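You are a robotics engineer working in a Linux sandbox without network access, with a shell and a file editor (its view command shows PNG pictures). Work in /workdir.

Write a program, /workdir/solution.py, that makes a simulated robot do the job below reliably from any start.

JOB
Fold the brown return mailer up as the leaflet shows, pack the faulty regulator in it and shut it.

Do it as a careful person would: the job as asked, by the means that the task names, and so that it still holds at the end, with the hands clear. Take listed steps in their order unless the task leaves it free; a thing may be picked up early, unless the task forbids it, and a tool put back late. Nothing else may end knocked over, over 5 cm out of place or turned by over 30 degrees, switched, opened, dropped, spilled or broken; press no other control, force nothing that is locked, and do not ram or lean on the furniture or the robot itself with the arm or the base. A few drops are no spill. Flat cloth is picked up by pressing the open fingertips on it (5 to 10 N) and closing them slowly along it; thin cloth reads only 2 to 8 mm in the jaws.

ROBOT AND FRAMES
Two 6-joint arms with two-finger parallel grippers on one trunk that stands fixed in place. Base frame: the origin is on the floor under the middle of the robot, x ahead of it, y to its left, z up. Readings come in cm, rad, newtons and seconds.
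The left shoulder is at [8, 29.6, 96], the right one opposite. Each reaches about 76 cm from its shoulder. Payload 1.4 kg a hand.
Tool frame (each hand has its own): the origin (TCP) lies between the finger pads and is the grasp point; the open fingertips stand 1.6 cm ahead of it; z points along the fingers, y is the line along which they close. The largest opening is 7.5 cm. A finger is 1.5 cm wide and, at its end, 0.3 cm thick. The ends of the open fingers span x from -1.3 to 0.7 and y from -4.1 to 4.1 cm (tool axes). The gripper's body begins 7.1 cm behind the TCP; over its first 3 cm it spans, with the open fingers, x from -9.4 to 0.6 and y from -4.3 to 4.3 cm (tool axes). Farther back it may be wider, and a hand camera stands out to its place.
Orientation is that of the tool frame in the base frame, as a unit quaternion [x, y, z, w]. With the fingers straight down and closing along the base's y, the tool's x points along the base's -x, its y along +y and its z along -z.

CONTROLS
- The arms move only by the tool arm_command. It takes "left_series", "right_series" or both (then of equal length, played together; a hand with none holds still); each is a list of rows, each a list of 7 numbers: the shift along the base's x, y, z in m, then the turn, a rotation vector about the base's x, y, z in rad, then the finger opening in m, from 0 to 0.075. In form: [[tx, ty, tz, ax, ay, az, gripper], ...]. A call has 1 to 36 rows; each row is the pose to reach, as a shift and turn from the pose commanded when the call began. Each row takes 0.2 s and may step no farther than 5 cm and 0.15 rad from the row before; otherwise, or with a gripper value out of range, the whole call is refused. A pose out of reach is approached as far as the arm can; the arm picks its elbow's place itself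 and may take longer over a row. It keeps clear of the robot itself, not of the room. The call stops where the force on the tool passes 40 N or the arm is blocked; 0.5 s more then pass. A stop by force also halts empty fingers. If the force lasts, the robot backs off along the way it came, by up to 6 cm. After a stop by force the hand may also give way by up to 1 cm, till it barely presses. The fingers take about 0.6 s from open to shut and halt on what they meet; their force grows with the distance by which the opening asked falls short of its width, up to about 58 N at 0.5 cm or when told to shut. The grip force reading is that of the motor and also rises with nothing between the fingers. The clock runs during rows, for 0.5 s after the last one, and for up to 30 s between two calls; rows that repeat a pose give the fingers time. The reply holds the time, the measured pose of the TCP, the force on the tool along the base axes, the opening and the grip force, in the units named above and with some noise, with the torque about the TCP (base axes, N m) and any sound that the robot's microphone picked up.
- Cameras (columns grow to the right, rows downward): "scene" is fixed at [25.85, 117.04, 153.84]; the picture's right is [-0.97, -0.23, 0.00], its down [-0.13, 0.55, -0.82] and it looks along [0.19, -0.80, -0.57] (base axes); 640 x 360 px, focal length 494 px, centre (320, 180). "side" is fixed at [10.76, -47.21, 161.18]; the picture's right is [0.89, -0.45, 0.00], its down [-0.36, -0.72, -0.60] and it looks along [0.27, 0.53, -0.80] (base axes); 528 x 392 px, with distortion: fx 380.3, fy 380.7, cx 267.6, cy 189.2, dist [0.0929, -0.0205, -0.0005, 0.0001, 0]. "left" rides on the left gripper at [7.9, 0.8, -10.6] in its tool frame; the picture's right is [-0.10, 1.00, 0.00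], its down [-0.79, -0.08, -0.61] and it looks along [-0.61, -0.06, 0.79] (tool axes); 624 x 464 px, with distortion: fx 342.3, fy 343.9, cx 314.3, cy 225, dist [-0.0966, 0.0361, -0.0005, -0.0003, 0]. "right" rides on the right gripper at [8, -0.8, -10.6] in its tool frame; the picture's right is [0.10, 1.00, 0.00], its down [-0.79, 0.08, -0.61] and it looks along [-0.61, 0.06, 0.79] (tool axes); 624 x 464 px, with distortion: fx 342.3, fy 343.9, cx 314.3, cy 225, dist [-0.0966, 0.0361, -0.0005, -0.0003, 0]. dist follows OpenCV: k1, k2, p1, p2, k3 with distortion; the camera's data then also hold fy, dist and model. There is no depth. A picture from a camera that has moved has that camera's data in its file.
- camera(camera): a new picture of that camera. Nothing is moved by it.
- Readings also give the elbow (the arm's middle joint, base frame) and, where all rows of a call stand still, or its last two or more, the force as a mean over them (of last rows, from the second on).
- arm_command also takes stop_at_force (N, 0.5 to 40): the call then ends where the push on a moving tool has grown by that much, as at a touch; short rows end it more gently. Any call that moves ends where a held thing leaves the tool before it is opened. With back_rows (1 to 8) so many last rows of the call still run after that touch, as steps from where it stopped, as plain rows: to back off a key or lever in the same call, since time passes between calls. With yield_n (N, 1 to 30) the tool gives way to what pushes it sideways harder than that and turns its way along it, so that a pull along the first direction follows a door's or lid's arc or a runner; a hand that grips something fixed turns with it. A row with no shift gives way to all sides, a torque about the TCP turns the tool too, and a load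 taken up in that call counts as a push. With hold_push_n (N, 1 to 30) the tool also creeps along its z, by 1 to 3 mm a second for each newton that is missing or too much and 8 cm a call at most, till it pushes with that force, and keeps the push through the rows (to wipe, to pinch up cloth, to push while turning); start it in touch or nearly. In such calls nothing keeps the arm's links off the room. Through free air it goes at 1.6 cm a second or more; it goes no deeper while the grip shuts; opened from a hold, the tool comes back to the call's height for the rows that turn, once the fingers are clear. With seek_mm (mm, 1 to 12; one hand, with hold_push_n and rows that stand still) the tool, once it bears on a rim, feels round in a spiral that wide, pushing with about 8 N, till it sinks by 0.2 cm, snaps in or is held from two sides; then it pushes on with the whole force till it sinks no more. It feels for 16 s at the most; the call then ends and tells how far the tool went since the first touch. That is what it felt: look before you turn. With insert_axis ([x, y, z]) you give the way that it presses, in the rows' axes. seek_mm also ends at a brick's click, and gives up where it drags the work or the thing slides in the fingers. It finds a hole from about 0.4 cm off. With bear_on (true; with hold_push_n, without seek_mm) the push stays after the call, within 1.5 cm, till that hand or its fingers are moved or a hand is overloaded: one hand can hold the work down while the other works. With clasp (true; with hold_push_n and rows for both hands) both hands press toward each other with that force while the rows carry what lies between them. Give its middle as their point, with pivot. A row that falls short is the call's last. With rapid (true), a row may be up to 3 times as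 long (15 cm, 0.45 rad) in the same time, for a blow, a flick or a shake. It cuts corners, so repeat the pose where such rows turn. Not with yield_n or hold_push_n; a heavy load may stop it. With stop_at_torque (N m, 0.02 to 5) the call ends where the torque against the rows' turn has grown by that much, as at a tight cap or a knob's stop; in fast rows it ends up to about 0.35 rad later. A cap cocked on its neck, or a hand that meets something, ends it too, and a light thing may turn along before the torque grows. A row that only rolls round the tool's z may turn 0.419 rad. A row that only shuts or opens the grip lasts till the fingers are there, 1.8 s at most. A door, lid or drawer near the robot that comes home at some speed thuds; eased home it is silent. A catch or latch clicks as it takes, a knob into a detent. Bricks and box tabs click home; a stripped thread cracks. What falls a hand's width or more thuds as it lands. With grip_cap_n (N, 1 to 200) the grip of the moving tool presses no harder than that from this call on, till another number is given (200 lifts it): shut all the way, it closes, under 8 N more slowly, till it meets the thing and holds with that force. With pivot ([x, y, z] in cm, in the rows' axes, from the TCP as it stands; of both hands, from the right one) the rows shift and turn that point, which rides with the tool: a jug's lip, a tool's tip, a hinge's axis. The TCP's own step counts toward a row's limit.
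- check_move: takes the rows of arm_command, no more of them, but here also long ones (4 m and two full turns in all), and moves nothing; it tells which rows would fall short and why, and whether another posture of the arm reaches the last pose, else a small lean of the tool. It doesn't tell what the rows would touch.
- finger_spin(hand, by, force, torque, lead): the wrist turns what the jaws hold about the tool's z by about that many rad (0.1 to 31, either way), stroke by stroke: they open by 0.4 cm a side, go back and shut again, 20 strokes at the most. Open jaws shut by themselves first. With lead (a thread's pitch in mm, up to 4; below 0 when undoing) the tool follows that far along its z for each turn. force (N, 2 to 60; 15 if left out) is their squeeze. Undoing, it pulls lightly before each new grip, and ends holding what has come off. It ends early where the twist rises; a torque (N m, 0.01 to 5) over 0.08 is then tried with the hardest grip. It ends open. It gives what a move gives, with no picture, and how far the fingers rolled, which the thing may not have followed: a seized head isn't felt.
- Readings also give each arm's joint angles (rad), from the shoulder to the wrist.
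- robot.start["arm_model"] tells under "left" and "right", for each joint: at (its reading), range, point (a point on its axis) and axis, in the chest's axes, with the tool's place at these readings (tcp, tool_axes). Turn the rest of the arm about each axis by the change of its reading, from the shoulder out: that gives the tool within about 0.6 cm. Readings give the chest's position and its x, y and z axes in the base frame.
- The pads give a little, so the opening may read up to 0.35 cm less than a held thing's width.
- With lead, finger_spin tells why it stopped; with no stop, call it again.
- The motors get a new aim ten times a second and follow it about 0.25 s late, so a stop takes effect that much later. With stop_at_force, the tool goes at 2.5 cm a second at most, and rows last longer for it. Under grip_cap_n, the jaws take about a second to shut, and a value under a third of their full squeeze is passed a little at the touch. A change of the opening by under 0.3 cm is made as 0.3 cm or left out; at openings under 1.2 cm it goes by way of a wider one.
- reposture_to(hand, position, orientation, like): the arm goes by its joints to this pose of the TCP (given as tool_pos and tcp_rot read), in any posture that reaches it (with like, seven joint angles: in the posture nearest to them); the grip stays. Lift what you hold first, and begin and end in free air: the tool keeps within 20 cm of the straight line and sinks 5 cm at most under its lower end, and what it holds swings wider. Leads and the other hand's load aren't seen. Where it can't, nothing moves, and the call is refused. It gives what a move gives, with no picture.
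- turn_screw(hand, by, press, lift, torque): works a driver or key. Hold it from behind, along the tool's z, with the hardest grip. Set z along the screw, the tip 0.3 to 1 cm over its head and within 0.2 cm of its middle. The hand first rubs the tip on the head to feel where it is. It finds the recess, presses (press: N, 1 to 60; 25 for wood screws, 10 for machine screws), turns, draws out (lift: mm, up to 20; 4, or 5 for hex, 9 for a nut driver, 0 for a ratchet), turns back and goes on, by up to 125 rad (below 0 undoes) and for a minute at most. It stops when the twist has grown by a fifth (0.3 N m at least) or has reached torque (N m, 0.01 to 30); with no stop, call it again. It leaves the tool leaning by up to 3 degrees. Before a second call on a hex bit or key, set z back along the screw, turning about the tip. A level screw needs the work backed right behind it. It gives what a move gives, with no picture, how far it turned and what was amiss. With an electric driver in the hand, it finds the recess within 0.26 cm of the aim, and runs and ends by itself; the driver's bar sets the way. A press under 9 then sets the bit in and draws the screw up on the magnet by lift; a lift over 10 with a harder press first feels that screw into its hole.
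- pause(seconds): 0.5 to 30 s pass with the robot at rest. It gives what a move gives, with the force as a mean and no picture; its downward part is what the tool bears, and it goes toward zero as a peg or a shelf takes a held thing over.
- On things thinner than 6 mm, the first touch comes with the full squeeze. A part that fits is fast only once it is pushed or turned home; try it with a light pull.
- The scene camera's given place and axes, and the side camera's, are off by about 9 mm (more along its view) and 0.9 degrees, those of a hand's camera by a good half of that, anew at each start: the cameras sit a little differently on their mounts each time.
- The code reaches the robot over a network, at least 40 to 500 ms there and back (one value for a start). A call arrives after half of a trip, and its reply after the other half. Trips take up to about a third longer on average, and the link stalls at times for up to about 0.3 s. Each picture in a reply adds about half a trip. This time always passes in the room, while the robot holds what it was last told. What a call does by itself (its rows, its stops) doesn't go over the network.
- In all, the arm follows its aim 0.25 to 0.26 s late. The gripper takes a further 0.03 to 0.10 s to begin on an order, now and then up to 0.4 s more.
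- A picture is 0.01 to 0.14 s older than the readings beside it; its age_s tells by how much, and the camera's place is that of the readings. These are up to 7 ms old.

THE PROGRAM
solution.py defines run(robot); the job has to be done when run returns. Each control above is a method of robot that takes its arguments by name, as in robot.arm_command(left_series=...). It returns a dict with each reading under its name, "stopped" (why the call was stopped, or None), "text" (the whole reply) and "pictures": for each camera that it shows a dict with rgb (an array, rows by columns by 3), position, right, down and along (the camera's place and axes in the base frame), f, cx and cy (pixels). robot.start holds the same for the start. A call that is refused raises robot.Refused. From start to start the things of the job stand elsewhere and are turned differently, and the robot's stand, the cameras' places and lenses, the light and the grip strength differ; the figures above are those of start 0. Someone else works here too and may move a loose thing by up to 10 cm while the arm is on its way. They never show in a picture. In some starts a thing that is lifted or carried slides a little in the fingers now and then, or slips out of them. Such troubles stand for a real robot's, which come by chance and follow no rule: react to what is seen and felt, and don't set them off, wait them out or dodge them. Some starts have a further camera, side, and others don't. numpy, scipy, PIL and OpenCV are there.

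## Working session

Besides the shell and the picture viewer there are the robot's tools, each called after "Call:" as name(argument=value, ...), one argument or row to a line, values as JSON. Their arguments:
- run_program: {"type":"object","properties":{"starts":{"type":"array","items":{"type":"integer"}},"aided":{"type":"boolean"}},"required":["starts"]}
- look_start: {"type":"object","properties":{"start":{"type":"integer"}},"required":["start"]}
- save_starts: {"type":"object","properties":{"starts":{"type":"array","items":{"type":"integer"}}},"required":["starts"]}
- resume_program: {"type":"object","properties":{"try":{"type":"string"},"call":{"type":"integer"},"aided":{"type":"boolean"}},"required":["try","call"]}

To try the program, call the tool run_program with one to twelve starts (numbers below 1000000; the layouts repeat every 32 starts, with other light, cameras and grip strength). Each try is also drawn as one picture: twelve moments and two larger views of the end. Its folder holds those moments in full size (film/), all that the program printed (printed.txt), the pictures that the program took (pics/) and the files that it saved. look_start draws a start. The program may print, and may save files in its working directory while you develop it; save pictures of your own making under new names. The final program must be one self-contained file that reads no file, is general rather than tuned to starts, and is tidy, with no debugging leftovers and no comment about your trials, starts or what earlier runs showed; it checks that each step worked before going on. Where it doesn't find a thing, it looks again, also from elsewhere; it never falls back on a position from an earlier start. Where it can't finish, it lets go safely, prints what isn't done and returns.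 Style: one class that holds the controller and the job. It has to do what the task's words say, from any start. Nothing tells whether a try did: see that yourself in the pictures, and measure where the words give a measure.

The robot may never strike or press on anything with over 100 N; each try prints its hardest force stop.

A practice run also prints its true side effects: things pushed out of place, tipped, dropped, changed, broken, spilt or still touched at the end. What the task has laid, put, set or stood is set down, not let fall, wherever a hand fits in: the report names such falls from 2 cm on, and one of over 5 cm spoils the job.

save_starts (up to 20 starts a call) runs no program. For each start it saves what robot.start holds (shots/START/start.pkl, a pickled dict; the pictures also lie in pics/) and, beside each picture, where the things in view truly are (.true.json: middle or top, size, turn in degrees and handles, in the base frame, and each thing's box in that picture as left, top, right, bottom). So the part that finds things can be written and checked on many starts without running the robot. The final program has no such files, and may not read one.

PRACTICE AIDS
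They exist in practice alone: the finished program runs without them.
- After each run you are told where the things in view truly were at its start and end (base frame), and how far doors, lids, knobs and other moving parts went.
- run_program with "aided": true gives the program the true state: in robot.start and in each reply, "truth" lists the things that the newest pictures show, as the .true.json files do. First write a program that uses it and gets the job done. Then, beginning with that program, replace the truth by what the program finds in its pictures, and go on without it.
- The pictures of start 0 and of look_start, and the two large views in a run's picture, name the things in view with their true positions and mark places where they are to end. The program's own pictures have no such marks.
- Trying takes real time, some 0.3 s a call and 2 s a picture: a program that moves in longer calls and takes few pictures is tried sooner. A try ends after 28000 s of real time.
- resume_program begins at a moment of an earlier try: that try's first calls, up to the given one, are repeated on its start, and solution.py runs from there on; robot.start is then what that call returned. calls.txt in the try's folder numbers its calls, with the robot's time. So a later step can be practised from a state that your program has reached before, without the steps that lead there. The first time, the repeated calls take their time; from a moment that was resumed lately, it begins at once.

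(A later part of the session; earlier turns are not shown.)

```bash
cd /workdir; cat src/geo.py src/arm.py
```

```text
import re
from collections import namedtuple

import numpy as np
import cv2
from scipy.sparse.csgraph import dijkstra
from scipy.spatial.transform import Rotation

HANDS = ('left', 'right')
TABLE = 74.0
CARD = 0.27
UP = np.array([0., 0., 1.])
rad, deg = np.radians, np.degrees


def other_hand(hand):
    return HANDS[1 - HANDS.index(hand)]


def vec(*v):
    return np.array(v, float)


def unit(v):
    v = np.asarray(v, float)
    return v / np.linalg.norm(v, axis=-1, keepdims=True)


def rotv(v):
    return cv2.Rodrigues(np.asarray(v, float))[0]


def logr(R):
    return Rotation.from_matrix(R).as_rotvec()


def rotz(degrees):
    return rotv([0, 0, rad(degrees)])


def wrap(degrees):
    return (degrees + 180) % 360 - 180


def down(heading=0, pitch=0, roll=0):
    """Fingers down, the hand's camera behind them; pitch tips them ahead, roll to the left."""
    return rotz(heading) @ rotv([rad(roll), 0, 0]) @ rotv([0, -rad(pitch), 0]) @ np.diag([-1., 1, -1])


def build_panels():
    """The blank's panels: name, parent, a point of the crease, the way from it, corners.

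    A corner's third number is 1 where the side that begins there is a cut edge.
    """
    panels = [('floor', None, (0, 0), (1, 0), [(-9.33, -5.65, 0), (9.33, -5.65, 0), (9.33, 5.65, 0), (-9.33, 5.65, 0)]),
              ('front', 'floor', (0, -5.645), (0, -1),
               [(-9, -5.645, 0), (-9, -10.95, 1), (-1.1, -10.95, 0), (1.1, -10.95, 1), (9, -10.95, 0), (9, -5.645, 0)]),
              ('back', 'floor', (0, 5.645), (0, 1), [(-9, 5.645, 0), (9, 5.645, 0), (9, 10.965, 0), (-9, 10.965, 0)]),
              ('lid', 'back', (0, 10.965), (0, 1), [(-8.2, 10.965, 0), (8.2, 10.965, 0), (8.2, 21.92, 0), (-8.2, 21.92, 0)]),
              ('tuck', 'lid', (0, 21.92), (0, 1),
               [(-7.9, 21.92, 0), (7.9, 21.92, 1), (7.9, 24.7, 1), (7.4, 26.1, 1), (6, 26.6, 1), (-6, 26.6, 1),
                (-7.4, 26.1, 1), (-7.9, 24.7, 1)])]
    for side, s in (('L', -1), ('R', 1)):
        half = [('outer', 'floor', 9.327, [(9.327, -5.7, 1), (14.63, -5.7, 0), (14.63, 5.7, 1), (9.327, 5.7, 0)]),
                ('top', 'outer' + side, 14.63, [(14.63, -5.35, 1), (15.305, -5.35, 0), (15.305, 5.35, 1), (14.63, 5.35, 0)]),
                ('inner', 'top' + side, 15.305, [(15.305, -5.35, 1), (20.5, -5.25, 1), (20.5, 5.25, 1), (15.305, 5.35, 0)]),
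                ('wing', 'lid', 8.2, [(8.2, 11.1, 0), (8.5, 11.1, 1), (10, 12.1, 1), (11.5, 13.7, 1), (12.6, 15.6, 1),
                                      (12.6, 19.7, 1), (8.2, 21.33, 0)])]
        for wall, t in (('front', -1), ('back', 1)):
            ear = [(9, 5.9, 1), (13.8, 5.9, 0), (14.1, 6.2, 1), (14.1, 9.3, 1), (11.7, 10.7, 1), (9, 10.7, 0)]
            half.append((wall + 'ear', wall, 9.0, [(x, t * y, c) for x, y, c in ear]))
        panels += [(name + side, parent, (s * at, 0), (s, 0), [(s * x, y, c) for x, y, c in corners])
                   for name, parent, at, corners in half]
    return panels


PANELS = build_panels()
PANEL = {p[0]: i for i, p in enumerate(PANELS)}
PARENT = [PANEL.get(p[1]) for p in PANELS]
PIVOT = np.array([(*p[2], 0) for p in PANELS], float)
AXIS = np.cross([(*p[3], 0) for p in PANELS], UP)
CORNERS = [np.array(p[4], float) for p in PANELS]


def sides_of(corners):
    """Start, end, outward normal and kind of each side of a convex polygon."""
    a = np.c_[corners[:, :2], np.zeros(len(corners))]
    b = np.roll(a, -1, 0)
    n = unit(np.cross(b - a, UP))
    return a, b, n * np.sign(((a - a.mean(0)) * n).sum(1))[:, None], corners[:, 2]


def build_slabs():
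    """Each panel as the planes (normals, offsets) that bound it."""
    slabs = []
    for corners in CORNERS:
        a, _, n, _ = sides_of(corners)
        slabs.append((np.vstack([n, UP, -UP]), np.r_[(a * n).sum(1), CARD / 2, CARD / 2]))
    return slabs


def build_rim(step=0.4):
    """Points along the cut edges and the creases: panel, place on the flat blank, outward normal, whether on a crease."""
    rim = []
    for i, corners in enumerate(CORNERS[1:], 1):
        for a, b, n, cut in zip(*sides_of(corners)):
            fold = np.abs(np.cross([a - PIVOT[i], b - PIVOT[i]], AXIS[i])).max() < 0.01
            count = int(np.linalg.norm(b - a) / step) * int(cut or fold)
            for t in (np.arange(count) + .5) / max(count, 1):
                p = a + t * (b - a) + 0.1 * fold * n
                if not (abs(p[0]) > 20.4 and 1.8 < abs(p[1]) < 4.1):
                    rim.append((i, p, n, fold))
    return [np.array(column) for column in zip(*rim)]


def build_chain():
    """chain[i, j]: crease j carries panel i."""
    chain = np.eye(len(PANELS))
    for i in range(1, len(PANELS)):
        chain[i] += chain[PARENT[i]]
    return chain[:, 1:]


SLABS, CHAIN = build_slabs(), build_chain()
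RIM_PANEL, RIM_POINT, RIM_NORMAL, RIM_FOLD = build_rim()

# The estimate: the floor's place and turn, the creases, and for each arm its joints' offsets,
# their play in the present posture and the seat of its camera.
POSE, CREASES, STAND = slice(0, 6), slice(6, 22), [0, 1, 5]
OFFSET = {'left': slice(22, 28), 'right': slice(40, 46)}
PLAY = {'left': slice(28, 34), 'right': slice(46, 52)}
MOUNT = {'left': slice(34, 40), 'right': slice(52, 58)}
STATES = 58


def crease(name):
    return 5 + PANEL[name]


def panel_frames(x):
    """Turn and shift of every panel from the flat blank to the base frame."""
    Rs, ts = [rotv([x[3], x[4], 0]) @ rotv([0, 0, x[5]])], [x[:3]]
    for i in range(1, len(PANELS)):
        R, up = rotv(AXIS[i] * x[5 + i]), PARENT[i]
        Rs.append(Rs[up] @ R)
        ts.append(Rs[up] @ (PIVOT[i] - R @ PIVOT[i]) + ts[up])
    return np.array(Rs), np.array(ts)


def carry(frames, panel, points, shift=True):
    return np.einsum('nij,nj->ni', frames[0][panel], points) + (frames[1][panel] if shift else 0)


def cast(frames, origin, rays):
    """For each ray and panel, the multiple of the ray at which it enters that panel."""
    hits = np.full((len(rays), len(PANELS)), np.inf)
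    for i, (normals, offsets) in enumerate(SLABS):
        normals = normals @ frames[0][i].T
        along = rays @ normals.T
        at = (offsets - normals @ (origin - frames[1][i])) / np.where(np.abs(along) < 1e-9, 1e-9, along)
        enter = np.where(along < 0, at, 0).max(1)
        hit = enter < np.where(along < 0, np.inf, at).min(1)
        hits[hit, i] = enter[hit]
    return hits


def distance_to_panels(frames, points, moving=None):
    """A lower bound of each point's distance from the nearest panel that the moving crease doesn't carry."""
    nearest = np.full(points.shape[:-1], np.inf)
    for (normals, offsets), R, t, creases in zip(SLABS, *frames, CHAIN):
        if moving == 'floor' or moving and creases[PANEL[moving] - 1]:
            continue
        beyond = np.maximum((points - t) @ (R @ normals.T) - offsets, 0)
        nearest = np.minimum(nearest, np.hypot(beyond[..., :-2].max(-1), beyond[..., -2:].max(-1)))
    return nearest


def project(pic, view, points):
    R, t = view
    local = (points - t) @ R
    z = np.maximum(local[..., 2], 1e-2)
    x, y = local[..., 0] / z, local[..., 1] / z
    if 'dist' in pic:
        k1, k2, p1, p2 = pic['dist'][:4]
        r2 = np.minimum(x * x + y * y, 2)
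        f = 1 + k1 * r2 + k2 * r2 * r2
        xy = np.clip(x * y, -2, 2)
        x, y = x * f + 2 * p1 * xy + p2 * r2, y * f + 2 * p2 * xy + p1 * r2
    return np.stack([pic['f'] * x + pic['cx'], pic.get('fy', pic['f']) * y + pic['cy']], -1)


def rays_of(pic, view, pixels):
    K = np.array([[pic['f'], 0, pic['cx']], [0, pic.get('fy', pic['f']), pic['cy']], [0, 0, 1]])
    flat = cv2.undistortPoints(np.asarray(pixels, float).reshape(-1, 1, 2), K, np.asarray(pic.get('dist', np.zeros(5)), float))
    return np.c_[flat[:, 0], np.ones(len(flat))] @ view[0].T


def given_view(pic):
    return Rotation.from_matrix(np.array([pic['right'], pic['down'], pic['along']]).T).as_matrix(), np.array(pic['position'], float)



def build_inland():
    """The flat blank as a map, four cells to the centimetre, of the distance from its outline."""
    chart = np.zeros((256, 256), np.uint8)
    for corners in CORNERS:
        cv2.fillConvexPoly(chart, np.round(corners[:, :2] * 4 + 128).astype(np.int32), 1)
    return cv2.distanceTransform(cv2.morphologyEx(chart, cv2.MORPH_CLOSE, np.ones((3, 3), np.uint8)), cv2.DIST_L2, 5) / 4


INLAND = build_inland()


def inland(points):
    cells = np.clip(np.round(points * 4).astype(int) + 128, 0, 255)
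    return INLAND[cells[..., 1], cells[..., 0]]


def stood(stands, points):
    """Flat points as they lie for each stand (x, y, turn)."""
    place = (points @ (1, 1j)) * np.exp(1j * stands[..., 2, None]) + (stands[..., :2] @ (1, 1j))[..., None]
    return np.stack([place.real, place.imag], -1)
STIFFNESS = np.array([250, 350, 250, 20, 22, 18.])
JOINTS = [0, 1, 3, 4, 5, 6]
ELBOW_STRAIGHT, SHOULDER_AHEAD, WRIST_LINK = 0.24, 2.0, 7.39
KNUCKLE = np.array([-4.4, 0, -16.64])
TIP = np.array([0.3, 0, 1.6])
MOUNTING_PLATE = np.array([[-12, -46, 77], [17, 46, 87]])
TILTS = np.array([(0, 0, 0)] + [rotz(way) @ (rad(tilt), 0, 0) for tilt in (4, 8, 12, 17, 22, 28) for way in range(0, 360, 30)])
PITCHES = np.outer(rad(np.arange(-28, 29, 4)), (0, 1, 0))
Pose = namedtuple('Pose', 'place turn opening point push', defaults=(0.0, TIP, np.zeros(3)))
# Balls that cover a finger (at no opening) and the rest of the hand: x, y, z in the tool frame and radius.
FINGER_BALLS = np.array([(-0.3, 0.15, 0.9, 0.7), (-0.8, 0.3, -0.7, 1.1), (-0.5, 0.6, -2.6, 1.2), (-2.9, 0.6, -2.6, 1.2),
                         (-0.7, 0.9, -5, 1.5), (-3.1, 0.9, -5, 1.5), (-5.5, 0.9, -5.2, 1.5), (-7.6, 0.9, -6, 1.2)])
FINGER_ENDS = 8
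HAND_BALLS = np.array([(x, y, -9, 2.3) for x in (-7.4, -4.4, -1.4) for y in (-2.3, 2.3)]
                      + [(x, y, -7.9, 1) for x in (-8.6, -5.8, -3, -0.2) for y in (-3.7, 3.7)]
                      + [(-4.4, 0, -13, 3.3), (-4.4, 0, -17, 3.6), (1.5, 0, -12.5, 1), (4.5, 0, -12, 1), (8.3, 0, -11.3, 2.1)])


class Hitch(Exception):
    """A step did not go as planned."""


class Arm:
    def start_arms(self, robot):
        self.robot, self.reply = robot, robot.start
        chest = np.array(self.reply['chest position'])
        self.arm = {}
        self.reply['arm_model'] = self.reply.get('arm_model') or MODEL  # DEV
        for hand, model in self.reply['arm_model'].items():
            self.arm[hand] = dict(at=np.array(model['at'])[JOINTS], range=np.array(model['range'])[JOINTS],
                                  point=np.array(model['point'])[JOINTS] + chest, axis=unit(np.array(model['axis'])[JOINTS]),
                                  tcp=np.array(model['tcp']) + chest,
                                  turn=Rotation.from_matrix(np.array(model['tool_axes']).T).as_matrix())
        self.aim = {hand: self.read(hand) for hand in HANDS}
        self.opening = {hand: self.reply[hand + '_width'] for hand in HANDS}
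        self.obstacles, self.adrift = [], set(HANDS)

    # ---- kinematics

    def read(self, hand):
        return np.array(self.reply[hand + '_tool_pos']), Rotation.from_quat(self.reply[hand + '_tcp_rot']).as_matrix()

    def joints(self, hand):
        return np.array(self.reply[hand + '_joint angles'])[JOINTS]

    def force(self, hand):
        return np.array(self.reply[hand + '_contact_force'])

    def forward(self, hand, q):
        """Place and turn of the tool, with the axis and a point of each joint."""
        arm, R, t, axes, points = self.arm[hand], np.eye(3), np.zeros(3), [], []
        for axis, point, angle in zip(arm['axis'], arm['point'], q - arm['at']):
            axes.append(R @ axis)
            points.append(R @ point + t)
            turn = rotv(axis * angle)
            t, R = t + R @ (point - turn @ point), R @ turn
        return R @ arm['tcp'] + t, R @ arm['turn'], np.array(axes), np.array(points)

    def inverse(self, hand, p, R):
        """Joint readings for true poses, and how far they stay from their ends (negative: out of reach)."""
        arm = self.arm[hand]
        base, shoulder, elbow, wrist, knuckle, _ = arm['point']
        upper, fore = np.linalg.norm(elbow - shoulder), np.linalg.norm(wrist - elbow)
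        out = p + R @ KNUCKLE - (*base[:2], shoulder[2])
        ahead, mirror = unit(out * (1, 1, 0)), np.sign(arm['axis'][0, 2])
        pitch = np.arctan2((R[..., 2] * ahead).sum(-1), R[..., 2, 2]) % (2 * np.pi)
        sway = np.arccos(np.clip(mirror * (R[..., 2] * np.cross(UP, ahead)).sum(-1), -1, 1))
        across = np.cos(pitch)[..., None] * ahead - np.sin(pitch)[..., None] * UP
        r = (out * ahead).sum(-1) - SHOULDER_AHEAD - WRIST_LINK * np.sin(pitch)
        h = out[..., 2] - WRIST_LINK * np.cos(pitch)
        bend = (r * r + h * h - upper ** 2 - fore ** 2) / (2 * upper * fore)
        crook = np.arccos(np.clip(bend, -1, 1))
        lift = np.arctan2(r, h) - np.arctan2(fore * np.sin(crook), upper + fore * np.cos(crook))
        q = np.stack([mirror * np.arctan2(ahead[..., 1], ahead[..., 0]), lift, crook + ELBOW_STRAIGHT, pitch - lift - crook - ELBOW_STRAIGHT,
                      sway, -mirror * np.arctan2((R[..., 1] * across).sum(-1), (R[..., 0] * across).sum(-1))], -1) - self.x[OFFSET[hand]]
        low, high = arm['range'].T
        return q, np.minimum(np.minimum(q - low, high - q).min(-1), 2 * (0.99 - bend))

    def misreading(self, hand, x):
        return x[OFFSET[hand]] + x[PLAY[hand]]

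    def tool(self, hand, x=None):
        """Where the tool truly is, by the estimate."""
        q, (p, R) = self.joints(hand), self.read(hand)
        before, after = self.forward(hand, q), self.forward(hand, q + self.misreading(hand, self.x if x is None else x))
        return p + after[0] - before[0], after[1] @ before[1].T @ R

    def aim_for(self, hand, p, R, point, push):
        """The pose to command so that this point of the tool is truly at p and pushes with that force."""
        q = self.inverse(hand, p - R @ point, R)[0]
        at, turn, axes, points = self.forward(hand, q + self.x[OFFSET[hand]])
        after = self.forward(hand, q - 0.7 * self.x[PLAY[hand]] + np.cross(axes, p - points) @ push / 100 / STIFFNESS)
        return p - R @ point + after[0] - at, after[1] @ turn.T @ R

    def plan(self, hand, poses, moving=None, pinch=False):
        """Commands for poses in the base frame, each tilted as little as keeps the arm within reach and clear.

        The crease named as moving, and all that it carries, is meant to be touched.
        A pinch keeps one tilt throughout, and that in the plane of the pads.
        """
        place, turn, opening, point, push = (np.array(column) for column in zip(*poses))
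        tilts = PITCHES if pinch else TILTS
        R = Rotation.from_rotvec(tilts).as_matrix()
        R = turn[:, None] @ R if pinch else R @ turn[:, None]
        q, margin = self.inverse(hand, place[:, None] - (R @ point[:, None, :, None])[..., 0], R)
        gap = self.clearance(hand, q.reshape(-1, 6), opening.max(), FINGER_ENDS, moving).reshape(margin.shape)
        cost = deg(np.linalg.norm(tilts, axis=1)) ** 2 / 30 + 400 * np.maximum(0.12 - margin, 0) + 8 * np.maximum(1 - gap, 0) ** 2
        change = deg(np.linalg.norm(tilts[:, None] - tilts, axis=-1)) ** 2 * (1000 if pinch else 0.25)
        for i in range(len(poses) - 1, 0, -1):
            cost[i - 1] += (cost[i] + change).min(1)
        chosen = [cost[0].argmin()]
        for row in cost[1:]:
            chosen.append((row + change[chosen[-1]]).argmin())
        picked = np.arange(len(poses)), chosen
        self.planned = deg(np.linalg.norm(tilts[chosen], axis=1)).max(), margin[picked].min(), gap[picked].min()  # DEV
        if self.planned[0] > 13 or self.planned[2] < 0: print('   plan', hand, moving, 'tilt %.0f margin %.2f gap %.1f' % self.planned, gap[picked].argmin(), len(poses))  # DEV
        if margin[picked].min() < 0.02:
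            raise Hitch('out of reach')
        return [(*self.aim_for(hand, place[i], R[i, k], point[i], push[i]), opening[i]) for i, k in enumerate(chosen)]

    # ---- free paths

    def balls(self, hand, postures, opening):
        """Centres (for each posture) and radii of the balls that cover an arm; the fingers come first."""
        arm, R, t, links = self.arm[hand], np.eye(3)[None], np.zeros((1, 3)), []
        for axis, point, angles in zip(arm['axis'], arm['point'], (postures - arm['at']).T):
            turn = Rotation.from_rotvec(np.outer(angles, axis)).as_matrix()
            t, R = t + (R @ (point - turn @ point)[..., None])[..., 0], R @ turn
            links.append((R, t))
        finger = FINGER_BALLS + (0, opening / 2, 0, 0)
        tool = np.vstack([np.stack([finger, finger * (1, -1, 1, 1)], 1).reshape(-1, 4), HAND_BALLS])
        _, _, elbow, wrist, knuckle, _ = arm['point']
        crook = 6 * unit(np.cross(wrist - elbow, arm['axis'][2]))
        parts = ((5, arm['tcp'] + tool[:, :3] @ arm['turn'].T, tool[:, 3]),
                 (3, np.array([knuckle + 2.5 * arm['axis'][4], (knuckle + wrist) / 2]), [4.4, 4]),
                 (2, np.linspace(wrist, elbow + crook, 6), np.linspace(4.3, 6, 6)))
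        centres = [points @ links[link][0].transpose(0, 2, 1) + links[link][1][:, None] for link, points, _ in parts]
        return np.concatenate(centres, 1), np.concatenate([radii for _, _, radii in parts])

    def clearance(self, hand, postures, opening, skip=0, moving=None):
        """For each posture, the arm's distance from the mailer, the furniture and the other arm."""
        centres, radii = self.balls(hand, postures + self.x[OFFSET[hand]], opening)
        centres, radii, other = centres[:, skip:], radii[skip:], other_hand(hand)
        others, other_radii = self.balls(other, self.joints(other)[None] + self.x[OFFSET[other]], self.opening[other])
        gaps = [centres[..., 2] - TABLE, distance_to_panels(panel_frames(self.x), centres, moving),
                (np.linalg.norm(centres[:, :, None] - others, axis=-1) - other_radii).min(-1) - 1]
        for low, high in [MOUNTING_PLATE] + self.obstacles:
            gaps.append(np.linalg.norm(centres - np.clip(centres, low, high), axis=-1))
        return (np.min(gaps, 0) - radii).min(1)

    def route(self, hand, goal, opening, margin=3.0):
        """Postures that lead to the goal through free air: the shortest way over random stations."""
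        start, (low, high) = self.joints(hand), self.arm[hand]['range'].T
        random, scale = np.random.default_rng(0), np.array([45, 45, 30, 15, 15, 8.])
        stations = start + random.uniform(-0.1, 1.1, (160, 1)).clip(0, 1) * (goal - start)
        stations += random.uniform(0.15, 1, (160, 1)) * random.normal((0, -0.4, 0.1, -0.2, 0, 0), (.3, .3, .3, .35, .3, .2), (160, 6))
        stations = np.clip(stations, low + (0.1, 0.1, 0.5, 0.1, 0.1, 0.1), high - 0.1)
        stations = np.vstack([start, goal, stations[self.clearance(hand, stations, opening) > margin][:60]])
        length = np.linalg.norm((stations[:, None] - stations) * scale, axis=-1) + 3
        tight, cost, checked = self.clearance(hand, stations[:2], opening), length.copy(), set()
        while True:
            came_from = dijkstra(cost, indices=1, return_predecessors=True)[1]
            path = [0]
            while path[-1] != 1:
                path.append(came_from[path[-1]])
            fresh = {(min(a, b), max(a, b)) for a, b in zip(path, path[1:])} - checked
            if not fresh or len(checked) > 400:
                return stations[path]
            for a, b in fresh:
                postures = np.linspace(stations[a], stations[b], int(length[a, b] / 1.5) + 2)
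                from_ends = np.linalg.norm((postures[:, None] - stations[:2]) * scale, axis=-1)
                wanted = np.minimum(margin, (tight - 0.3 + 0.15 * from_ends).min(1))
                cost[a, b] = cost[b, a] = length[a, b] + 30 * np.maximum(wanted - self.clearance(hand, postures, opening), 0).sum()
            checked |= fresh

    # ---- motion

    def rows(self, hand, way, step, turn):
        (p0, R0), g0, rows = self.aim[hand], self.opening[hand], []
        for p1, R1, g1 in way:
            p1, R1, g1 = p0 if p1 is None else p1, R0 if R1 is None else R1, g0 if g1 is None else g1
            swing = logr(R1 @ R0.T)
            count = int(max(1, np.ceil(np.linalg.norm(p1 - p0) / step), np.ceil(np.linalg.norm(swing) / turn)))
            rows += [(p0 + (p1 - p0) * s, rotv(swing * s) @ R0, g0 + (g1 - g0) * s) for s in np.arange(1, count + 1) / count]
            p0, R0, g0 = p1, R1, g1
        return rows

    def go(self, ways, step=3.0, turn=0.13, carrying=False, **options):
        """Lead each hand through its list of (place, turn, opening); card that slips off a finger is no reason to stop."""
        series = {hand: self.rows(hand, way, step, turn) for hand, way in ways.items()}
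        count = max(map(len, series.values()))
        series = {hand: [rows[int(np.ceil((i + 1) * len(rows) / count)) - 1] for i in range(count)] for hand, rows in series.items()}
        for first in range(0, count, 36):
            call = {}
            for hand, rows in series.items():
                p0, R0 = self.aim[hand]
                call[hand + '_series'] = [[*((p - p0) / 100).tolist(), *logr(R @ R0.T).tolist(), float(np.clip(g, 0, 7.5)) / 100]
                                          for p, R, g in rows[first:first + 36]]
            self.reply = self.robot.arm_command(**call, **options)
            stopped = self.reply['stopped'] or ''
            short = stopped or 'out of reach' in self.reply['text']
            wanted = {hand: series[hand][first:] if hand in series else [(*self.aim[hand], self.opening[hand])] for hand in HANDS}
            for hand in HANDS:
                if hand in series and not short:
                    p, R, self.opening[hand] = wanted[hand][:36][-1]
                    self.aim[hand] = p, R
                elif hand in series or stopped:
                    self.aim[hand], self.opening[hand] = self.read(hand), self.reply[hand + '_width']
                    self.adrift.add(hand)
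            self.note('move')  # DEV
            if 'left the tool' in stopped and not carrying:
                row = int(re.search(r'row (\d+)', stopped)[1])
                return self.go({hand: way[row:] or way[-1:] for hand, way in wanted.items()}, step + 0.1, turn + 0.005, **options)
            if short:
                raise Hitch(stopped or 'a hand fell short of its aim')

    def move(self, hand, *way, **options):
        self.go({hand: way}, **options)

    def insist(self, hand, pose, most=1.5):
        """Make up for what the soft joints give under load, by no more than so far."""
        begin = self.aim[hand][0]
        for _ in range(3):
            p, R = self.tool(hand)
            miss = pose.place - p - R @ pose.point
            if np.linalg.norm(miss) < 0.15:
                return
            shift = self.aim[hand][0] + miss - begin
            self.move(hand, (begin + shift * min(1, most / np.linalg.norm(shift)), None, None))

    def travel(self, hand, target, **options):
        """Go to the target round whatever is in the way. After a stop, the commanded pose is named anew there."""
        p, R, opening = target
        opening = self.opening[hand] if opening is None else opening
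        stations, way = self.route(hand, self.inverse(hand, p, R)[0] + self.x[OFFSET[hand]], max(opening, self.opening[hand])), []
        for a, b in zip(stations, stations[1:]):
            fine = [self.forward(hand, q)[:2] for q in np.linspace(a, b, 12)]
            need = max(max(np.linalg.norm(u[0] - v[0]) / 4, np.linalg.norm(logr(u[1] @ v[1].T)) / 0.125) for u, v in zip(fine, fine[1:]))
            way += [(*self.forward(hand, q)[:2], None) for q in np.linspace(a, b, int(11 * need) + 2)[1:]]
        way = [(p1, R1, None if i < 2 else opening) for i, (p1, R1, _) in enumerate(way[:-1])] + [(p, R, opening)]
        self.move(hand, *way, step=4.5, turn=0.14, **options)
        if hand in self.adrift:
            self.reply = self.robot.reposture_to(hand=hand, position=p.tolist(), orientation=Rotation.from_matrix(R).as_quat().tolist(),
                                                 like=self.reply[hand + '_joint angles'])
            self.adrift.remove(hand)
            self.note('move'); print('   resync', hand, p - self.read(hand)[0])  # DEV

    def rows_after(self, hand, begin, way, step=2.0):
        """A way in short steps, from a pose that the hand has not reached yet."""
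        aim, opening = self.aim[hand], self.opening[hand]
        self.aim[hand], self.opening[hand] = begin[:2], begin[2]
        rows = self.rows(hand, way, step, 0.12)
        self.aim[hand], self.opening[hand] = aim, opening
        return rows
```

```bash
cd /workdir; cat src/job.py
```

```text
SIDE = {'L': -1, 'R': 1}
WORKER = {'L': 'left', 'R': 'right'}
BLADE = np.array([(-1.5, -0.45, 0.3), (-1.5, 0.45, 0.3), (0.6, -0.45, 0.3), (0.6, 0.45, 0.3), (0.6, 0, 1.6), (-0.8, 0, 1.6)])


def finger(side, opening):
    """The end of the pad on this side of the tool."""
    return TIP + (0, side * opening / 2, 0)


def backed_off(pose, by):
    return pose._replace(place=pose.place - by * pose.turn[:, 2], push=np.zeros(3))


def nudge(frame, point, turn, behind=0.0, force=0.0):
    """Shut fingers on a panel's outer face."""
    R, t = frame
    offset = ((BLADE - TIP) @ turn.T @ R[:, 2]).max() + CARD / 2 + behind
    return Pose(R @ (*point, -offset) + t, turn, push=force * R[:, 2])


class Job:
    # ---- the mailer's frame: x along the floor, y toward the lid, z up from the table

    def angle(self, name):
        return deg(self.x[crease(name)])

    def panel(self, name, **angles):
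        """Turn and shift from the flat blank to a panel in the mailer's frame, if these creases stood so."""
        x = self.x.copy()
        x[POSE] = 0, 0, CARD / 2, 0, 0, 0
        for panel, angle in angles.items():
            x[crease(panel)] = rad(angle)
        R, t = panel_frames(x)
        return R[PANEL[name]], t[PANEL[name]]

    def on_panel(self, name, point, **angles):
        R, t = self.panel(name, **angles)
        return R @ point + t

    def placed(self, poses, stand=None):
        """Poses from the mailer's frame into the base frame."""
        x, y, yaw = self.x[[0, 1, 5]] if stand is None else stand
        frame = rotv(yaw * UP)
        return [pose._replace(place=vec(x, y, TABLE) + frame @ pose.place, turn=frame @ pose.turn, push=frame @ pose.push)
                for pose in poses]

    def approach(self, hand, make, moving=None, pinch=False, **options):
        """Go to the first of the poses, look, and give the commands for the rest as things then stand."""
        self.travel(hand, self.plan(hand, self.placed(make()), moving, pinch)[0], **options)
        self.look(hand)
        return self.plan(hand, self.placed(make()), moving, pinch)[1:]

    def park(self, hand):
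        side = 1 if hand == 'left' else -1
        self.travel(hand, (vec(30, side * 48, 96), down(side * 30, 15), None))

    def hold(self, hand, place, turn, force=18):
        """Press the floor on the table with shut fingers."""
        touch = Pose(vec(*place, CARD), turn, push=-4 * UP)
        above, *way = self.approach(hand, lambda: [backed_off(touch, 8), backed_off(touch, 1), touch, touch,
                                                   touch._replace(push=-force * UP)])
        self.move(hand, *self.rows(hand, [above], 2, 0.1), *self.rows_after(hand, above, way, 0.6))
        self.show(hand, 'hold')  # DEV

    def let_go(self, hand, by=7):
        p, R = self.read(hand)
        self.move(hand, (p + 0.3 * UP, R, None), (p + 1.5 * UP, R, None), (p + 1.5 * UP - by * R[:, 2], R, None), step=1.5)

    def pressing_pose(self, hand, place, height=0.0, force=0.0):
        """Shut fingers on the flat card, leaning the more the farther it is from the shoulder."""
        out = place - self.arm[hand]['point'][0, :2]
        pitch = np.interp(np.linalg.norm(out), [42, 50, 58], [12, 20, 30])
        return Pose(vec(*place, TABLE + CARD + height), down(deg(np.arctan2(out[1], out[0])), pitch), point=vec(0.6, 0, 1.6), push=-force * UP)

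    def drag(self, change, force=10, step=1.0):
        """One stroke with a fingertip of each hand pressed on the blank, which follows only in part."""
        stand = self.x[[0, 1, 5]]
        spots = np.mgrid[-20:21:1.5, -10:27:1.5].reshape(2, -1).T
        spots = spots[inland(spots) > 1.6]
        for share in (1.5, 1.2, 1, 0.8, 0.65, 0.5, 0.4, 0.3, 0.2):
            paths = stood(stand + np.outer(np.linspace(0, share, 10), change), spots)
            slipped = (paths - stand[:2]) @ rotv(stand[2] * UP)[:2, :2]
            fit = (inland(slipped).min(0) > 1.2) & (paths[..., 0].min(0) > self.edge + 2)
            reach = [np.linalg.norm(paths - self.arm[hand]['point'][0, :2], axis=-1) for hand in HANDS]
            left, right = (np.flatnonzero(fit & (far.max(0) < 57) & (far.min(0) > 27)) for far in reach)
            apart = np.linalg.norm(spots[left, None] - spots[right], axis=-1)
            abreast = (paths[..., 1][:, left, None] - paths[..., 1][:, None, right]).min(0)
            score = np.minimum(apart, 24) + 0.2 * np.minimum(abreast, 20) - 0.1 * (reach[0].max(0)[left, None] + reach[1].max(0)[right])
            score[(apart < 17) | (abreast < 10)] = -np.inf
            if score.size and np.isfinite(score.max()):
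                break
        else:
            raise Hitch('no two places to press on')
        i, j = np.unravel_index(score.argmax(), score.shape)
        print('  drag', share, spots[left[i]], spots[right[j]], change * share * (1, 1, 57.3))  # DEV
        ways = {}
        for hand, path in zip(HANDS, (paths[:, left[i]], paths[:, right[j]])):
            poses = [self.pressing_pose(hand, path[0], height, push) for height, push in ((4, 0), (0.8, 0), (0, 4), (0, force))]
            poses += [self.pressing_pose(hand, place, 0, force) for place in path[1:]]
            above, *ways[hand] = self.plan(hand, poses + [self.pressing_pose(hand, path[-1], height) for height in (0.6, 5)], 'floor')
            self.travel(hand, above)
        self.go({hand: way[:-2] for hand, way in ways.items()}, step=step)
        for hand in HANDS: self.show(hand)  # DEV
        self.go({hand: way[-2:] for hand, way in ways.items()}, step=2)

    def peel(self, hand, name, hinge, outward, length, heading, pitch, squeeze, press, upto=47):
        """Pin the card just inside a crease with one finger and curl the panel up with the other."""
        hinge, outward = vec(*hinge, CARD), vec(*outward, 0)
        s, wide = np.sign(rotz(heading)[:, 1] @ outward), min(length + 1.9, 7.5)

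        def pose(roll, opening, height=0.0, push=0 * UP, span=length + 1):
            return Pose(hinge - outward + height * UP, down(heading, pitch, s * roll), opening, vec(0.5, -s * (span / 2 + 0.1), 1.6), push)
        poses = [pose(-3, wide, 3, span=wide), pose(-3.5, wide, 0, -5 * UP, wide), pose(-3.5, wide, 0, -press * UP)]
        poses += [pose(roll, length - 0.4, 0, -press * UP - (squeeze - 9) * outward * (roll >= 0)) for roll in np.r_[-3.5, 0, 2, 4, np.linspace(8, upto, 8)]]
        poses += [pose(upto, 7.5, 0, -5 * UP, 7.5), pose(upto, 7.5, 1, span=7.5), pose(upto / 2, 7.5, 7, span=7.5)]
        touch, pin, pinch, *way = self.approach(hand, lambda: poses, name, grip_cap_n=squeeze)
        self.move(hand, touch, touch, pin, step=0.6)
        self.move(hand, *[pinch] * 6)
        self.move(hand, *way[:-3], *[way[-4]] * 5); self.T(hand, 'peak', fit=False)
        self.move(hand, *way[-3:], step=1.5, grip_cap_n=200)
        self.look(hand, 'peeled')

    def fold_back_wall(self):
        worker, holder = HANDS

        def pose(a, y=10.1, lean=55, force=0.0):
            panel = 'tuck' if y > 21.92 else 'lid' if y > 10.965 else 'back'
            R, t = self.panel(panel, back=a, lid=min(a, np.interp(y, [11, 24], [0, 12])))
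            return Pose(R @ (-3, y, -np.interp(a, [120, 170], [0.5, 0.2])) + t, down(0, 15, -lean), push=force * R[:, 2])

        def poses():
            edge = self.on_panel('tuck', (-3, 26.6, 0))[1]
            way = [Pose(vec(-3, edge + ahead, height), down(0, 15, -45)) for ahead, height in ((3, 5), (1.2, 1.3), (-0.3, 0.5))]
            way += [pose(a, 5.645 + np.interp(a, [0, 40, 65, 115], [19.6, 18.3, 18, 4.5]), np.interp(a, [50, 70, 110, 150], [45, 55, 50, 30]),
                         np.interp(a, [60, 115, 150], [0, 5, 10])) for a in np.arange(6, 157, 5)]
            way += [pose(165, lean=27, force=11), pose(176, lean=25, force=12)]
            way += [pose(a, lean=lean) for a, lean in ((155, 30), (140, 38), (125, 45), (110, 52), (95, 55), (80, 55))]
            return way + [Pose(vec(-3, 14, 6), down(0, 15, -55))]
        self.approach(worker, poses, 'back')
        self.hold(holder, (-1, -4), down(0, 20, 55))
        way = self.plan(worker, self.placed(poses()), 'back')[1:]
        self.move(worker, *way[:-9]); self.T(worker, 'peak', fit=False)
        self.let_go(holder, 12); self.T(worker, 'peak', fit=False)
        self.move(worker, *way[-9:-7]); self.wait(20); self.T(worker, 'peak', fit=False); self.show(worker)
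        self.move(worker, *way[-7:])
        self.expect(crease('back'), rad(90), rad(5))
        self.look(worker, 'set')

    def fold_front_wall(self):
        holder, worker = HANDS

        def pose(a, lean=50, force=0.0):
            R, t = self.panel('front', front=a)
            reach, behind = np.interp(a, [20, 50, 120], [4.1, 3.9, 4.5]), np.interp(a, [20, 50, 120, 170], [1.2, 0.45, 0.45, 0.2])
            return Pose(R @ (2.5, -5.645 - reach, -behind) + t, down(0, 8, lean), push=force * R[:, 2])

        def poses():
            rest = self.angle('front')
            under = pose(rest)
            way = [under._replace(place=under.place + shift) for shift in ((0, -5, 4), (0, -2, 0.2), (0, -0.3, 0))]
            way += [pose(a, 50, np.interp(a, [rest, rest + 15, 120, 150], [1, 5, 5, 9])) for a in np.linspace(rest, 150, 20)]
            way += [pose(162, 48, 12), pose(172, 46, 14), pose(172, 46, 14)]
            return way + [pose(a, lean) for a, lean in ((155, 32), (140, 36), (125, 40), (110, 44), (95, 48), (80, 48))] + way[:1]
        self.approach(worker, poses, 'front')
        self.hold(holder, (-2.5, 0.5), down(0, 30, 0), 18)
        way = self.plan(worker, self.placed(poses()), 'front')[1:]
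        self.move(worker, *way[:-7]); self.wait(20); self.T(worker, 'peak', fit=False)
        self.move(worker, *way[-7:])
        self.let_go(holder, 10)
        self.expect(crease('front'), rad(90), rad(5))
        self.look(worker, 'set')
        if self.angle('front') < 75:
            raise Hitch('front')

    def raise_front_wall(self, hand, peak=102):
        def pose(a, reach=2.3, opening=0.0, press=0.0):
            return self.front_grip('left', a, 32, reach, opening, press)

        def poses():
            begin = pose(40, opening=4)
            low = begin._replace(place=vec(-3.5, -9.0, 0.35), point=finger(-1, 4))
            way = [low._replace(place=low.place + shift) for shift in ((0, -3.5, 4), (0, -3, 0), (0, 0, 0))]
            way += [low._replace(place=low.place + (begin.place - low.place) * k, opening=4 - 4 * k, point=finger(-1, 4 - 4 * k)) for k in np.linspace(0.2, 1, 5)]
            way += [pose(40)] * 3 + [pose(a, press=5) for a in np.linspace(45, peak, 9)]
            return way + [pose(a) for a in (90, 75, 62)] + [pose(62, opening=3.5)] * 3 + [pose(62, 9, 3.5)]
        way = self.approach(hand, poses, 'front', True)
        self.move(hand, *way[:11], step=1.5); self.T(hand, 'pinch', fit=False); self.show(hand)  # DEV
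        self.move(hand, *way[11:-7], step=1.5)
        self.wait(8); self.T(hand, 'peak', fit=False)
        self.move(hand, *way[-7:], step=1.5)
        self.look(hand, 'set')

    def wait(self, seconds):
        self.reply = self.robot.pause(seconds=seconds)
        self.note('move')  # DEV

    def fold_ear(self, wall, side, peak=152, stay=6):
        hand, s, name = WORKER[side], SIDE[side], wall + 'ear' + side
        blade = np.array([(-1.5, -0.45, 0.3), (-1.5, 0.45, 0.3), (0.6, -0.45, 0.3), (0.6, 0.45, 0.3), (0.6, 0, 1.6), (-0.8, 0, 1.6)])

        def pose(a, behind=0.0):
            R, t = self.panel(name, **{name: a})
            if wall == 'front':
                turn = down(90, 20, s * np.interp(a, [30, 120], [40, 30]))
            else:
                turn = down(90 - s * np.interp(a, [0, 90], [0, 25]), np.interp(a, [-30, 20, 110, 145], [5, 5, 3, 15]), s * 54)
            offset = ((blade - TIP) @ turn.T @ R[:, 2]).max() + CARD / 2 + behind
            return Pose(R @ (s * 12.7, -7.7 if wall == 'front' else 7.7, -offset) + t, turn, push=2 * R[:, 2])

        def poses():
            rest = self.angle(name)
            begin, end = pose(rest, 1.5), pose(70)
            if wall == 'back':
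                begin = pose(rest)._replace(place=self.on_panel(name, (s * 14.1, 7.7, 0)) + (-1.5 * s, 2, 0))
                begin = [backed_off(begin, 4), begin]
                rest = max(rest, 0)
            else:
                begin = [backed_off(begin, 4), begin]
            return [*begin, *map(pose, np.linspace(rest, peak, 14)), pose(115), pose(90), end, backed_off(end, 6)]
        way = self.approach(hand, poses, name)
        self.move(hand, *way[:-4]); self.wait(stay); self.T(hand, 'peak', fit=False)  # DEV
        self.move(hand, *way[-4:])
        self.look(hand, 'set')

    def front_grip(self, hand, a, pitch, reach=2.0, opening=0.0, press=0.0):
        """The front wall between the fingers, the hand leaning to its own side."""
        s = -1 if hand == 'left' else 1
        R, t = self.panel('front', front=a)
        return Pose(R @ (s * 3.5, -5.645 - reach, 0) + t, R @ self.panel('front', front=90)[0].T @ down(90 + s * 90, pitch), opening, push=-press * UP)

    def hold_front(self, hand, pitch=25, goal=None):
        """Pinch the front wall, set it upright and press the mailer on the table, at the goal (x, y, turn) if there is one."""
        def poses():
            rest = max(self.angle('front'), 62)
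            way = [self.front_grip(hand, rest, pitch, reach, opening) for reach, opening in ((10, 4), (6, 4), (2, 4), (2, 0), (2, 0), (2, 0))]
            return way + [self.front_grip(hand, a, pitch, press=press) for a, press in zip(np.linspace(rest, 91, 5), np.linspace(4, 14, 5))]

        def whole():
            way, held = self.placed(poses()), self.front_grip(hand, 91, pitch)
            if goal is None:
                return way
            lifted = [self.placed([held._replace(place=held.place + 0.8 * UP)], stand)[0] for stand in np.linspace(self.x[[0, 1, 5]], goal, 14)]
            return way[:-2] + lifted + self.placed([held, poses()[-1]], goal)
        self.travel(hand, self.plan(hand, whole(), 'floor' if goal is not None else 'front', True)[0])
        self.look(hand)
        self.move(hand, *self.plan(hand, whole(), 'floor' if goal is not None else 'front', True)[1:], step=1.5, turn=0.08)
        if goal is not None:
            self.expect([0, 1, 5], goal, [0.5, 0.5, 0.04])
        self.expect(crease('front'), rad(91), rad(2))
        self.show(hand, 'front')  # DEV

    def tip_up(self, holder, side, angle=7.5):
        """The holder's command that lifts one side of the mailer."""
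        (p, R), s = self.read(holder), SIDE[side]
        pivot, = self.placed([Pose(vec(-s * 9.3, 0, 0), np.eye(3))])
        turn = rotv(-s * rad(angle) * pivot.turn[:, 1])
        return pivot.place + turn @ (p - pivot.place) + 0.3 * UP, turn @ R, None

    def square_back_wall(self, side):
        """Nudge the back wall upright, with one finger behind the lid's wing."""
        hand, s = WORKER[side], SIDE[side]

        def pose(a, behind=0.0):
            place = self.on_panel('wing' + side, (s * 8.8, 16, -CARD / 2 - behind), back=a)
            return Pose(place, down(90 + s * 90, 60), 6.0, finger(-s, 6.0))

        def poses():
            begin, end = pose(self.angle('back'), 2), pose(88, 2)
            return [backed_off(begin, 8), begin, pose(self.angle('back')), pose(95), end, backed_off(end, 8)]
        way = self.approach(hand, poses, 'back')
        self.move(hand, *way[:-2], step=1.5); self.T(hand, 'down', fit=False); self.show(hand)
        self.wait(5)
        self.move(hand, *way[-2:], step=2)
        self.look(hand, 'set')

    def roll_in(self, side):
        hand, s = WORKER[side], SIDE[side]
        outer, top, inner = (name + side for name in ('outer', 'top', 'inner'))

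        def pose(a, bend, opening=0.0, force=3.0, behind=0.0, reach=3.0):
            R, t = self.panel(inner, **{outer: a, top: max(bend - 20, 0) / 2, inner: bend - max(bend - 20, 0) / 2})
            place = R @ (s * (15.305 + reach), -1.3, -CARD / 2 - behind) + t
            lean = np.interp(a + bend, [50, 110, 180, 225], [48, 22, 18, 0])
            return Pose(np.maximum(place, (-99, -99, 1.2)), down(90, 24, s * lean), opening, finger(s, opening), force * R[:, 2])

        def poses():
            bend = self.angle(top) + self.angle(inner)
            begin = Pose(self.on_panel(inner, (s * 22, -1.3, 0)) * (1, 1, 0) + 1.2 * UP, down(90, 24, s * 48))
            way = [begin._replace(place=begin.place + shift) for shift in ((0, 0, 4), (0, 0, 0), (-s * 2.7, 0, 0))]
            way += [pose(a, bend + 7 * min(a / 15, 1), np.interp(a, [50, 90], [0, 3]), 1.5, np.interp(a, [0, 30], [1.5, 0.3]), np.interp(a, [20, 60], [4, 3]))
                    for a in np.linspace(max(self.angle(outer), 12), 90, 15)]
            way += [pose(90, b, np.interp(b, [20, 60], [3, 4.2]), 4, 0.2, np.interp(b, [90, 135], [3, 3.8])) for b in np.linspace(35, 135, 11)]
            way += [Pose(vec(s * (9.5 - opening / 2), -1.3, height), down(90, 24, 0), opening)
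                    for opening, height in ((3.7, 2.2), (3.2, 1.5), (2.7, 1.1), (2.3, 1.1), (1.9, 1.2), (1.5, 1.3), (1.5, 2.2))]
            return way + [Pose(vec(s * 9, -1.3, height), down(90, 24, 0), 0.75, push=-force * UP) for height, force in ((2.2, 0), (2.2, 12), (1.2, 12))]
        *way, pinch, press, slide = self.approach(hand, poses, outer)
        holder = other_hand(hand)
        held = *self.aim[holder], None
        self.go({holder: [self.tip_up(holder, side)], hand: way[:1]}, step=1); self.T(hand, 'tipped', fit=False)
        self.move(hand, way[1], step=1)
        self.move(holder, held, step=0.5); self.T(hand, 'under', fit=False)
        self.move(hand, *way[2:]); self.T(hand, 'roll', fit=False)
        self.move(hand, *[pinch] * 3)
        self.move(hand, press, slide, slide, step=0.15); self.T(hand, 'slid', fit=False)

    def release(self, hand, opening=3.0, by=8):
        p, R = self.read(hand)
        self.move(hand, (p, R, None), *[(p, R, opening)] * 3, (p - by * R[:, 2], R, opening), step=2, grip_cap_n=200)

    def press_ridge(self, side, y=0.0, force=18):
        hand, s = WORKER[side], SIDE[side]
        touch = Pose(vec(s * 8.75, y, 5.6), down(90, 24, 0), push=-3 * UP)
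        way = self.approach(hand, lambda: [backed_off(touch, 5), backed_off(touch, 1), touch, touch, *[touch._replace(push=-force * UP)] * 3], 'outer' + side)
        self.move(hand, *way, step=0.6); self.T(hand, 'ridge', fit=False); self.show(hand)

    def fold_wing(self, side, peak=148):
        """Slide the open fingers over wing and lid from the side, so that one finger backs the lid."""
        hand, s, name = WORKER[side], SIDE[side], 'wing' + side
        turn = down(90 + s * 80, 70)

        def pose(a, behind=0.0, slack=0.0, force=0.0):
            R, t = self.panel(name, **{name: a})
            lid, origin = self.panel('lid')
            place = R @ (s * np.interp(a, [90, 150], [11.2, 11.5]), 16.0, -CARD / 2 - behind) + t
            opening = (place - origin) @ lid[:, 2] + CARD / 2 + slack
            return Pose(place, turn, opening, vec(0.3, s * opening / 2, 1.6), force * R[:, 2] * (1, a < 90, 1))

        def poses():
            rest = self.angle(name)
            begin, end = pose(rest, 0.8, 2.5), pose(75, 0, 1.5)
            way = [backed_off(begin, 5), begin]
            way += [pose(a, 0, np.interp(a, [45, 90, 105], [2, 0.7, 0]), np.interp(a, [rest, 70], [2, 7])) for a in np.linspace(rest, peak, 16)]
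            return way + [pose(130, 0, 0.4), pose(105, 0, 1), end, backed_off(end, 6)]
        way = self.approach(hand, poses, 'lid')
        self.move(hand, *way[:10]); self.T(hand, 'mid', fit=False)  # DEV
        self.move(hand, *way[10:-4]); self.wait(10); self.T(hand, 'peak', fit=False)  # DEV
        self.move(hand, *way[-4:])
        self.look(hand, 'set')

    def flap_grip(self, side, name, point, pitch, a, out=0.0, opening=0.0):
        """One of the lid's flaps between the fingers, which come from the side."""
        s, (R, t) = SIDE[side], self.panel(name, **{name: a})
        turn = R @ self.panel(name, back=90, lid=0, **{name: 0})[0].T @ down(90 + s * 90, pitch)
        return backed_off(Pose(R @ (s * point[0], point[1], 0) + t, turn, opening), out)

    def fold_tuck(self, side='R', turned=84, peak=122):
        """Turn the flap in a pinch as far as the wrist goes, then press it on with the outer finger."""
        hand, s = WORKER[side], SIDE[side]

        def grip(*where):
            return self.flap_grip(side, 'tuck', (4.5, 24.7), 80, *where)

        def press(a, opening=3.2, force=0.0):
            R, t = self.panel('tuck', tuck=a)
            return Pose(R @ (s * 5.5, 24.8, -CARD / 2) + t, grip(turned).turn, opening, vec(0.7, -s * opening / 2, 0.6), force * R[:, 2])

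        def poses():
            rest = min(self.angle('tuck'), turned)
            way = [grip(rest, out, opening) for out, opening in ((8, 4), (4, 4), (0, 4), (0, 0), (0, 0), (0, 0))]
            way += [grip(a)._replace(push=vec(0, 2, -2)) for a in np.linspace(rest + 8, turned, 8)]
            way += [press(turned + 2 * opening, opening, 8) for opening in np.linspace(1.2, 3.2, 5)]
            way += [press(a, force=8) for a in np.linspace(turned + 12, peak, 6)]
            return way + [press(108, force=5), press(90, force=3), press(60), backed_off(press(60), 6)]
        way = self.approach(hand, poses, 'lid', True)
        self.move(hand, *way[:14], step=2); self.T(hand, 'turned', fit=False)  # DEV
        self.move(hand, *way[14:-4], step=2)
        self.insist(hand, *self.placed([press(peak)]))
        self.wait(8)
        self.T(hand, 'peak', fit=False)  # DEV
        self.move(hand, *way[-4:], step=2)
        self.look(hand, 'set')

    def start_wing(self, side, peak=72):
        hand, name = WORKER[side], 'wing' + side

        def grip(*where):
            return self.flap_grip(side, name, (10.0, 16.6), 60, *where)

        def poses():
            rest = max(self.angle(name), 15)
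            way = [grip(rest, out, opening) for out, opening in ((8, 4.5), (4, 4.5), (0, 4.5), (0, 0), (0, 0), (0, 0))]
            way += [grip(a) for a in np.r_[np.linspace(rest, peak, 8), np.linspace(peak, 38, 5)]]
            return way + [grip(38, 0, 3)] * 3 + [grip(38, 6, 3)]
        self.move(hand, *self.approach(hand, poses, 'lid', True), step=2)
        self.look(hand, 'set')

    def back_stop(self, side):
        hand, s = WORKER[side], SIDE[side]
        touch = Pose(vec(s * 5.5, 6.5, 0), down(90 + s * 5, 3, s * 48), push=-4 * UP)
        away = touch._replace(place=touch.place + (0, 1, 1), push=0 * UP)
        way = self.approach(hand, lambda: [backed_off(away, 8), away, touch, touch, touch._replace(push=-22 * UP)], 'back')
        self.move(hand, *way, step=1); self.show(hand)

    def shut_lid(self, hand, x=4.5):
        s = -1 if hand == 'left' else 1

        def pose(lid, tuck, lean, slack=0.0, above=0.0):
            """One fingertip on the flap and the other on the lid."""
            turn = down(90 + s * 90, 20, -s * lean)
            R, t = self.panel('lid', lid=lid)
            front, closing = self.on_panel('tuck', (x, 25.1, -CARD / 2), lid=lid, tuck=tuck), -s * turn[:, 1]
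            opening = ((R @ (x, 21.92, -CARD / 2) + t - front) @ R[:, 2]) / (closing @ R[:, 2]) + slack
            return Pose(front + above * UP, turn, min(opening, 7.5), finger(s, min(opening, 7.5)))

        def poses():
            lid, tuck = self.angle('lid'), self.angle('tuck')
            way = [pose(lid, tuck, 0, 1.5, 4), pose(lid, tuck, 0, 1.5), pose(lid + 3, 82, 0, 1.2), pose(lid + 6, 92, 0, 0.8)]
            way += [pose(a, np.interp(a, [6, 30, 55, 67, 74], [92, 102, 113, 113, 106]), np.interp(a, [0, 30, 67], [0, 5, 38]), np.interp(a, [6, 20], [0.8, 0]))
                    for a in np.linspace(lid + 10, 74, 17)]
            for a, lean, force in ((75, 30, 2), (78, 20, 4), (82, 10, 5), (86, 3, 6), (90, 0, 8), (91, 0, 12)):
                way.append(Pose(self.on_panel('lid', (x, 19.6, -CARD / 2), lid=a), down(90 + s * 90, 20, -s * lean), 5.0, finger(-s, 5.0), -force * UP))
            return way
        way = self.approach(hand, poses, 'lid')
        for a, b in ((0, 3), (3, 9), (9, 14), (14, 17), (17, 20), (20, 23), (23, 26)):
            self.move(hand, *way[a:b], step=1.5); self.T(hand, 'shut', fit=False); self.show(hand)
        p, R = self.read(hand)
        for up in (0.3, 1.5, 5):
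            self.move(hand, (p + up * UP, R, None)); self.T(hand, 'up', fit=False); self.show(hand)

    def pack(self, hand, place, yaw):
        """Take the regulator across its round body and set it down on the mailer's floor."""
        best = None
        for turned in (0, 180):
            for skew in (-25, -12, 0, 12, 25):
                for pitch in (20, 28, 36):
                    take = Pose(vec(*place, TABLE + 1.3), down(yaw + turned + skew, pitch), 7.5)
                    put = Pose(vec(0, -0.3, 1.17), down(180 + skew, pitch), 0)
                    over = put._replace(place=put.place + (0, -1, 6.5))
                    poses = [take, backed_off(take, 6), *self.placed([put, over])]
                    q, margin = self.inverse(hand, np.array([p.place - p.turn @ TIP for p in poses]), np.array([p.turn for p in poses]))
                    score = min(margin.min(), 0.4) + 0.1 * min(self.clearance(hand, q[2:], 6.5, FINGER_ENDS).min(), 1.5) - abs(skew) / 400
                    if best is None or score > best[0]:
                        best = score, take, put, over, (turned, skew, pitch)
        score, take, put, over, what = best
        print('pack', score, what)  # DEV
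        above, *way = self.plan(hand, [take._replace(place=take.place + height * UP) for height in (7, 3, 0, 0)], None, True)
        self.travel(hand, above)
        self.move(hand, *way, step=1.5)
        self.move(hand, *[(None, None, 0)] * 4); self.T(hand, 'grip', fit=False); self.show(hand)
        held = take._replace(opening=0, place=take.place + 3 * UP)
        beside, over_wall, over, put = self.placed([over._replace(place=vec(17, -1.3, 4.3)), over._replace(place=vec(17, -1.3, 7.7)), over, put])
        way = self.plan(hand, [held, beside, over_wall, over, put._replace(place=put.place + 2 * UP), put._replace(push=-4 * UP)], None, True)
        self.move(hand, *way[:-1], carrying=True, step=2.5, turn=0.1); self.T(hand, 'over', fit=False); self.show(hand)
        print([t for t in self.truth if 'faulty' in t['name']])  # DEV
        self.move(hand, way[-1], way[-1], step=0.6, carrying=True); self.show(hand)
        p, R = self.read(hand)
        self.move(hand, *[(p, R, 6.6)] * 4, (p + 2 * UP, R, 6.6), (*way[-3][:2], 6.6), step=1.5)
        self.look(hand, 'packed')
        print([t for t in self.truth if 'faulty' in t['name']])  # DEV
```

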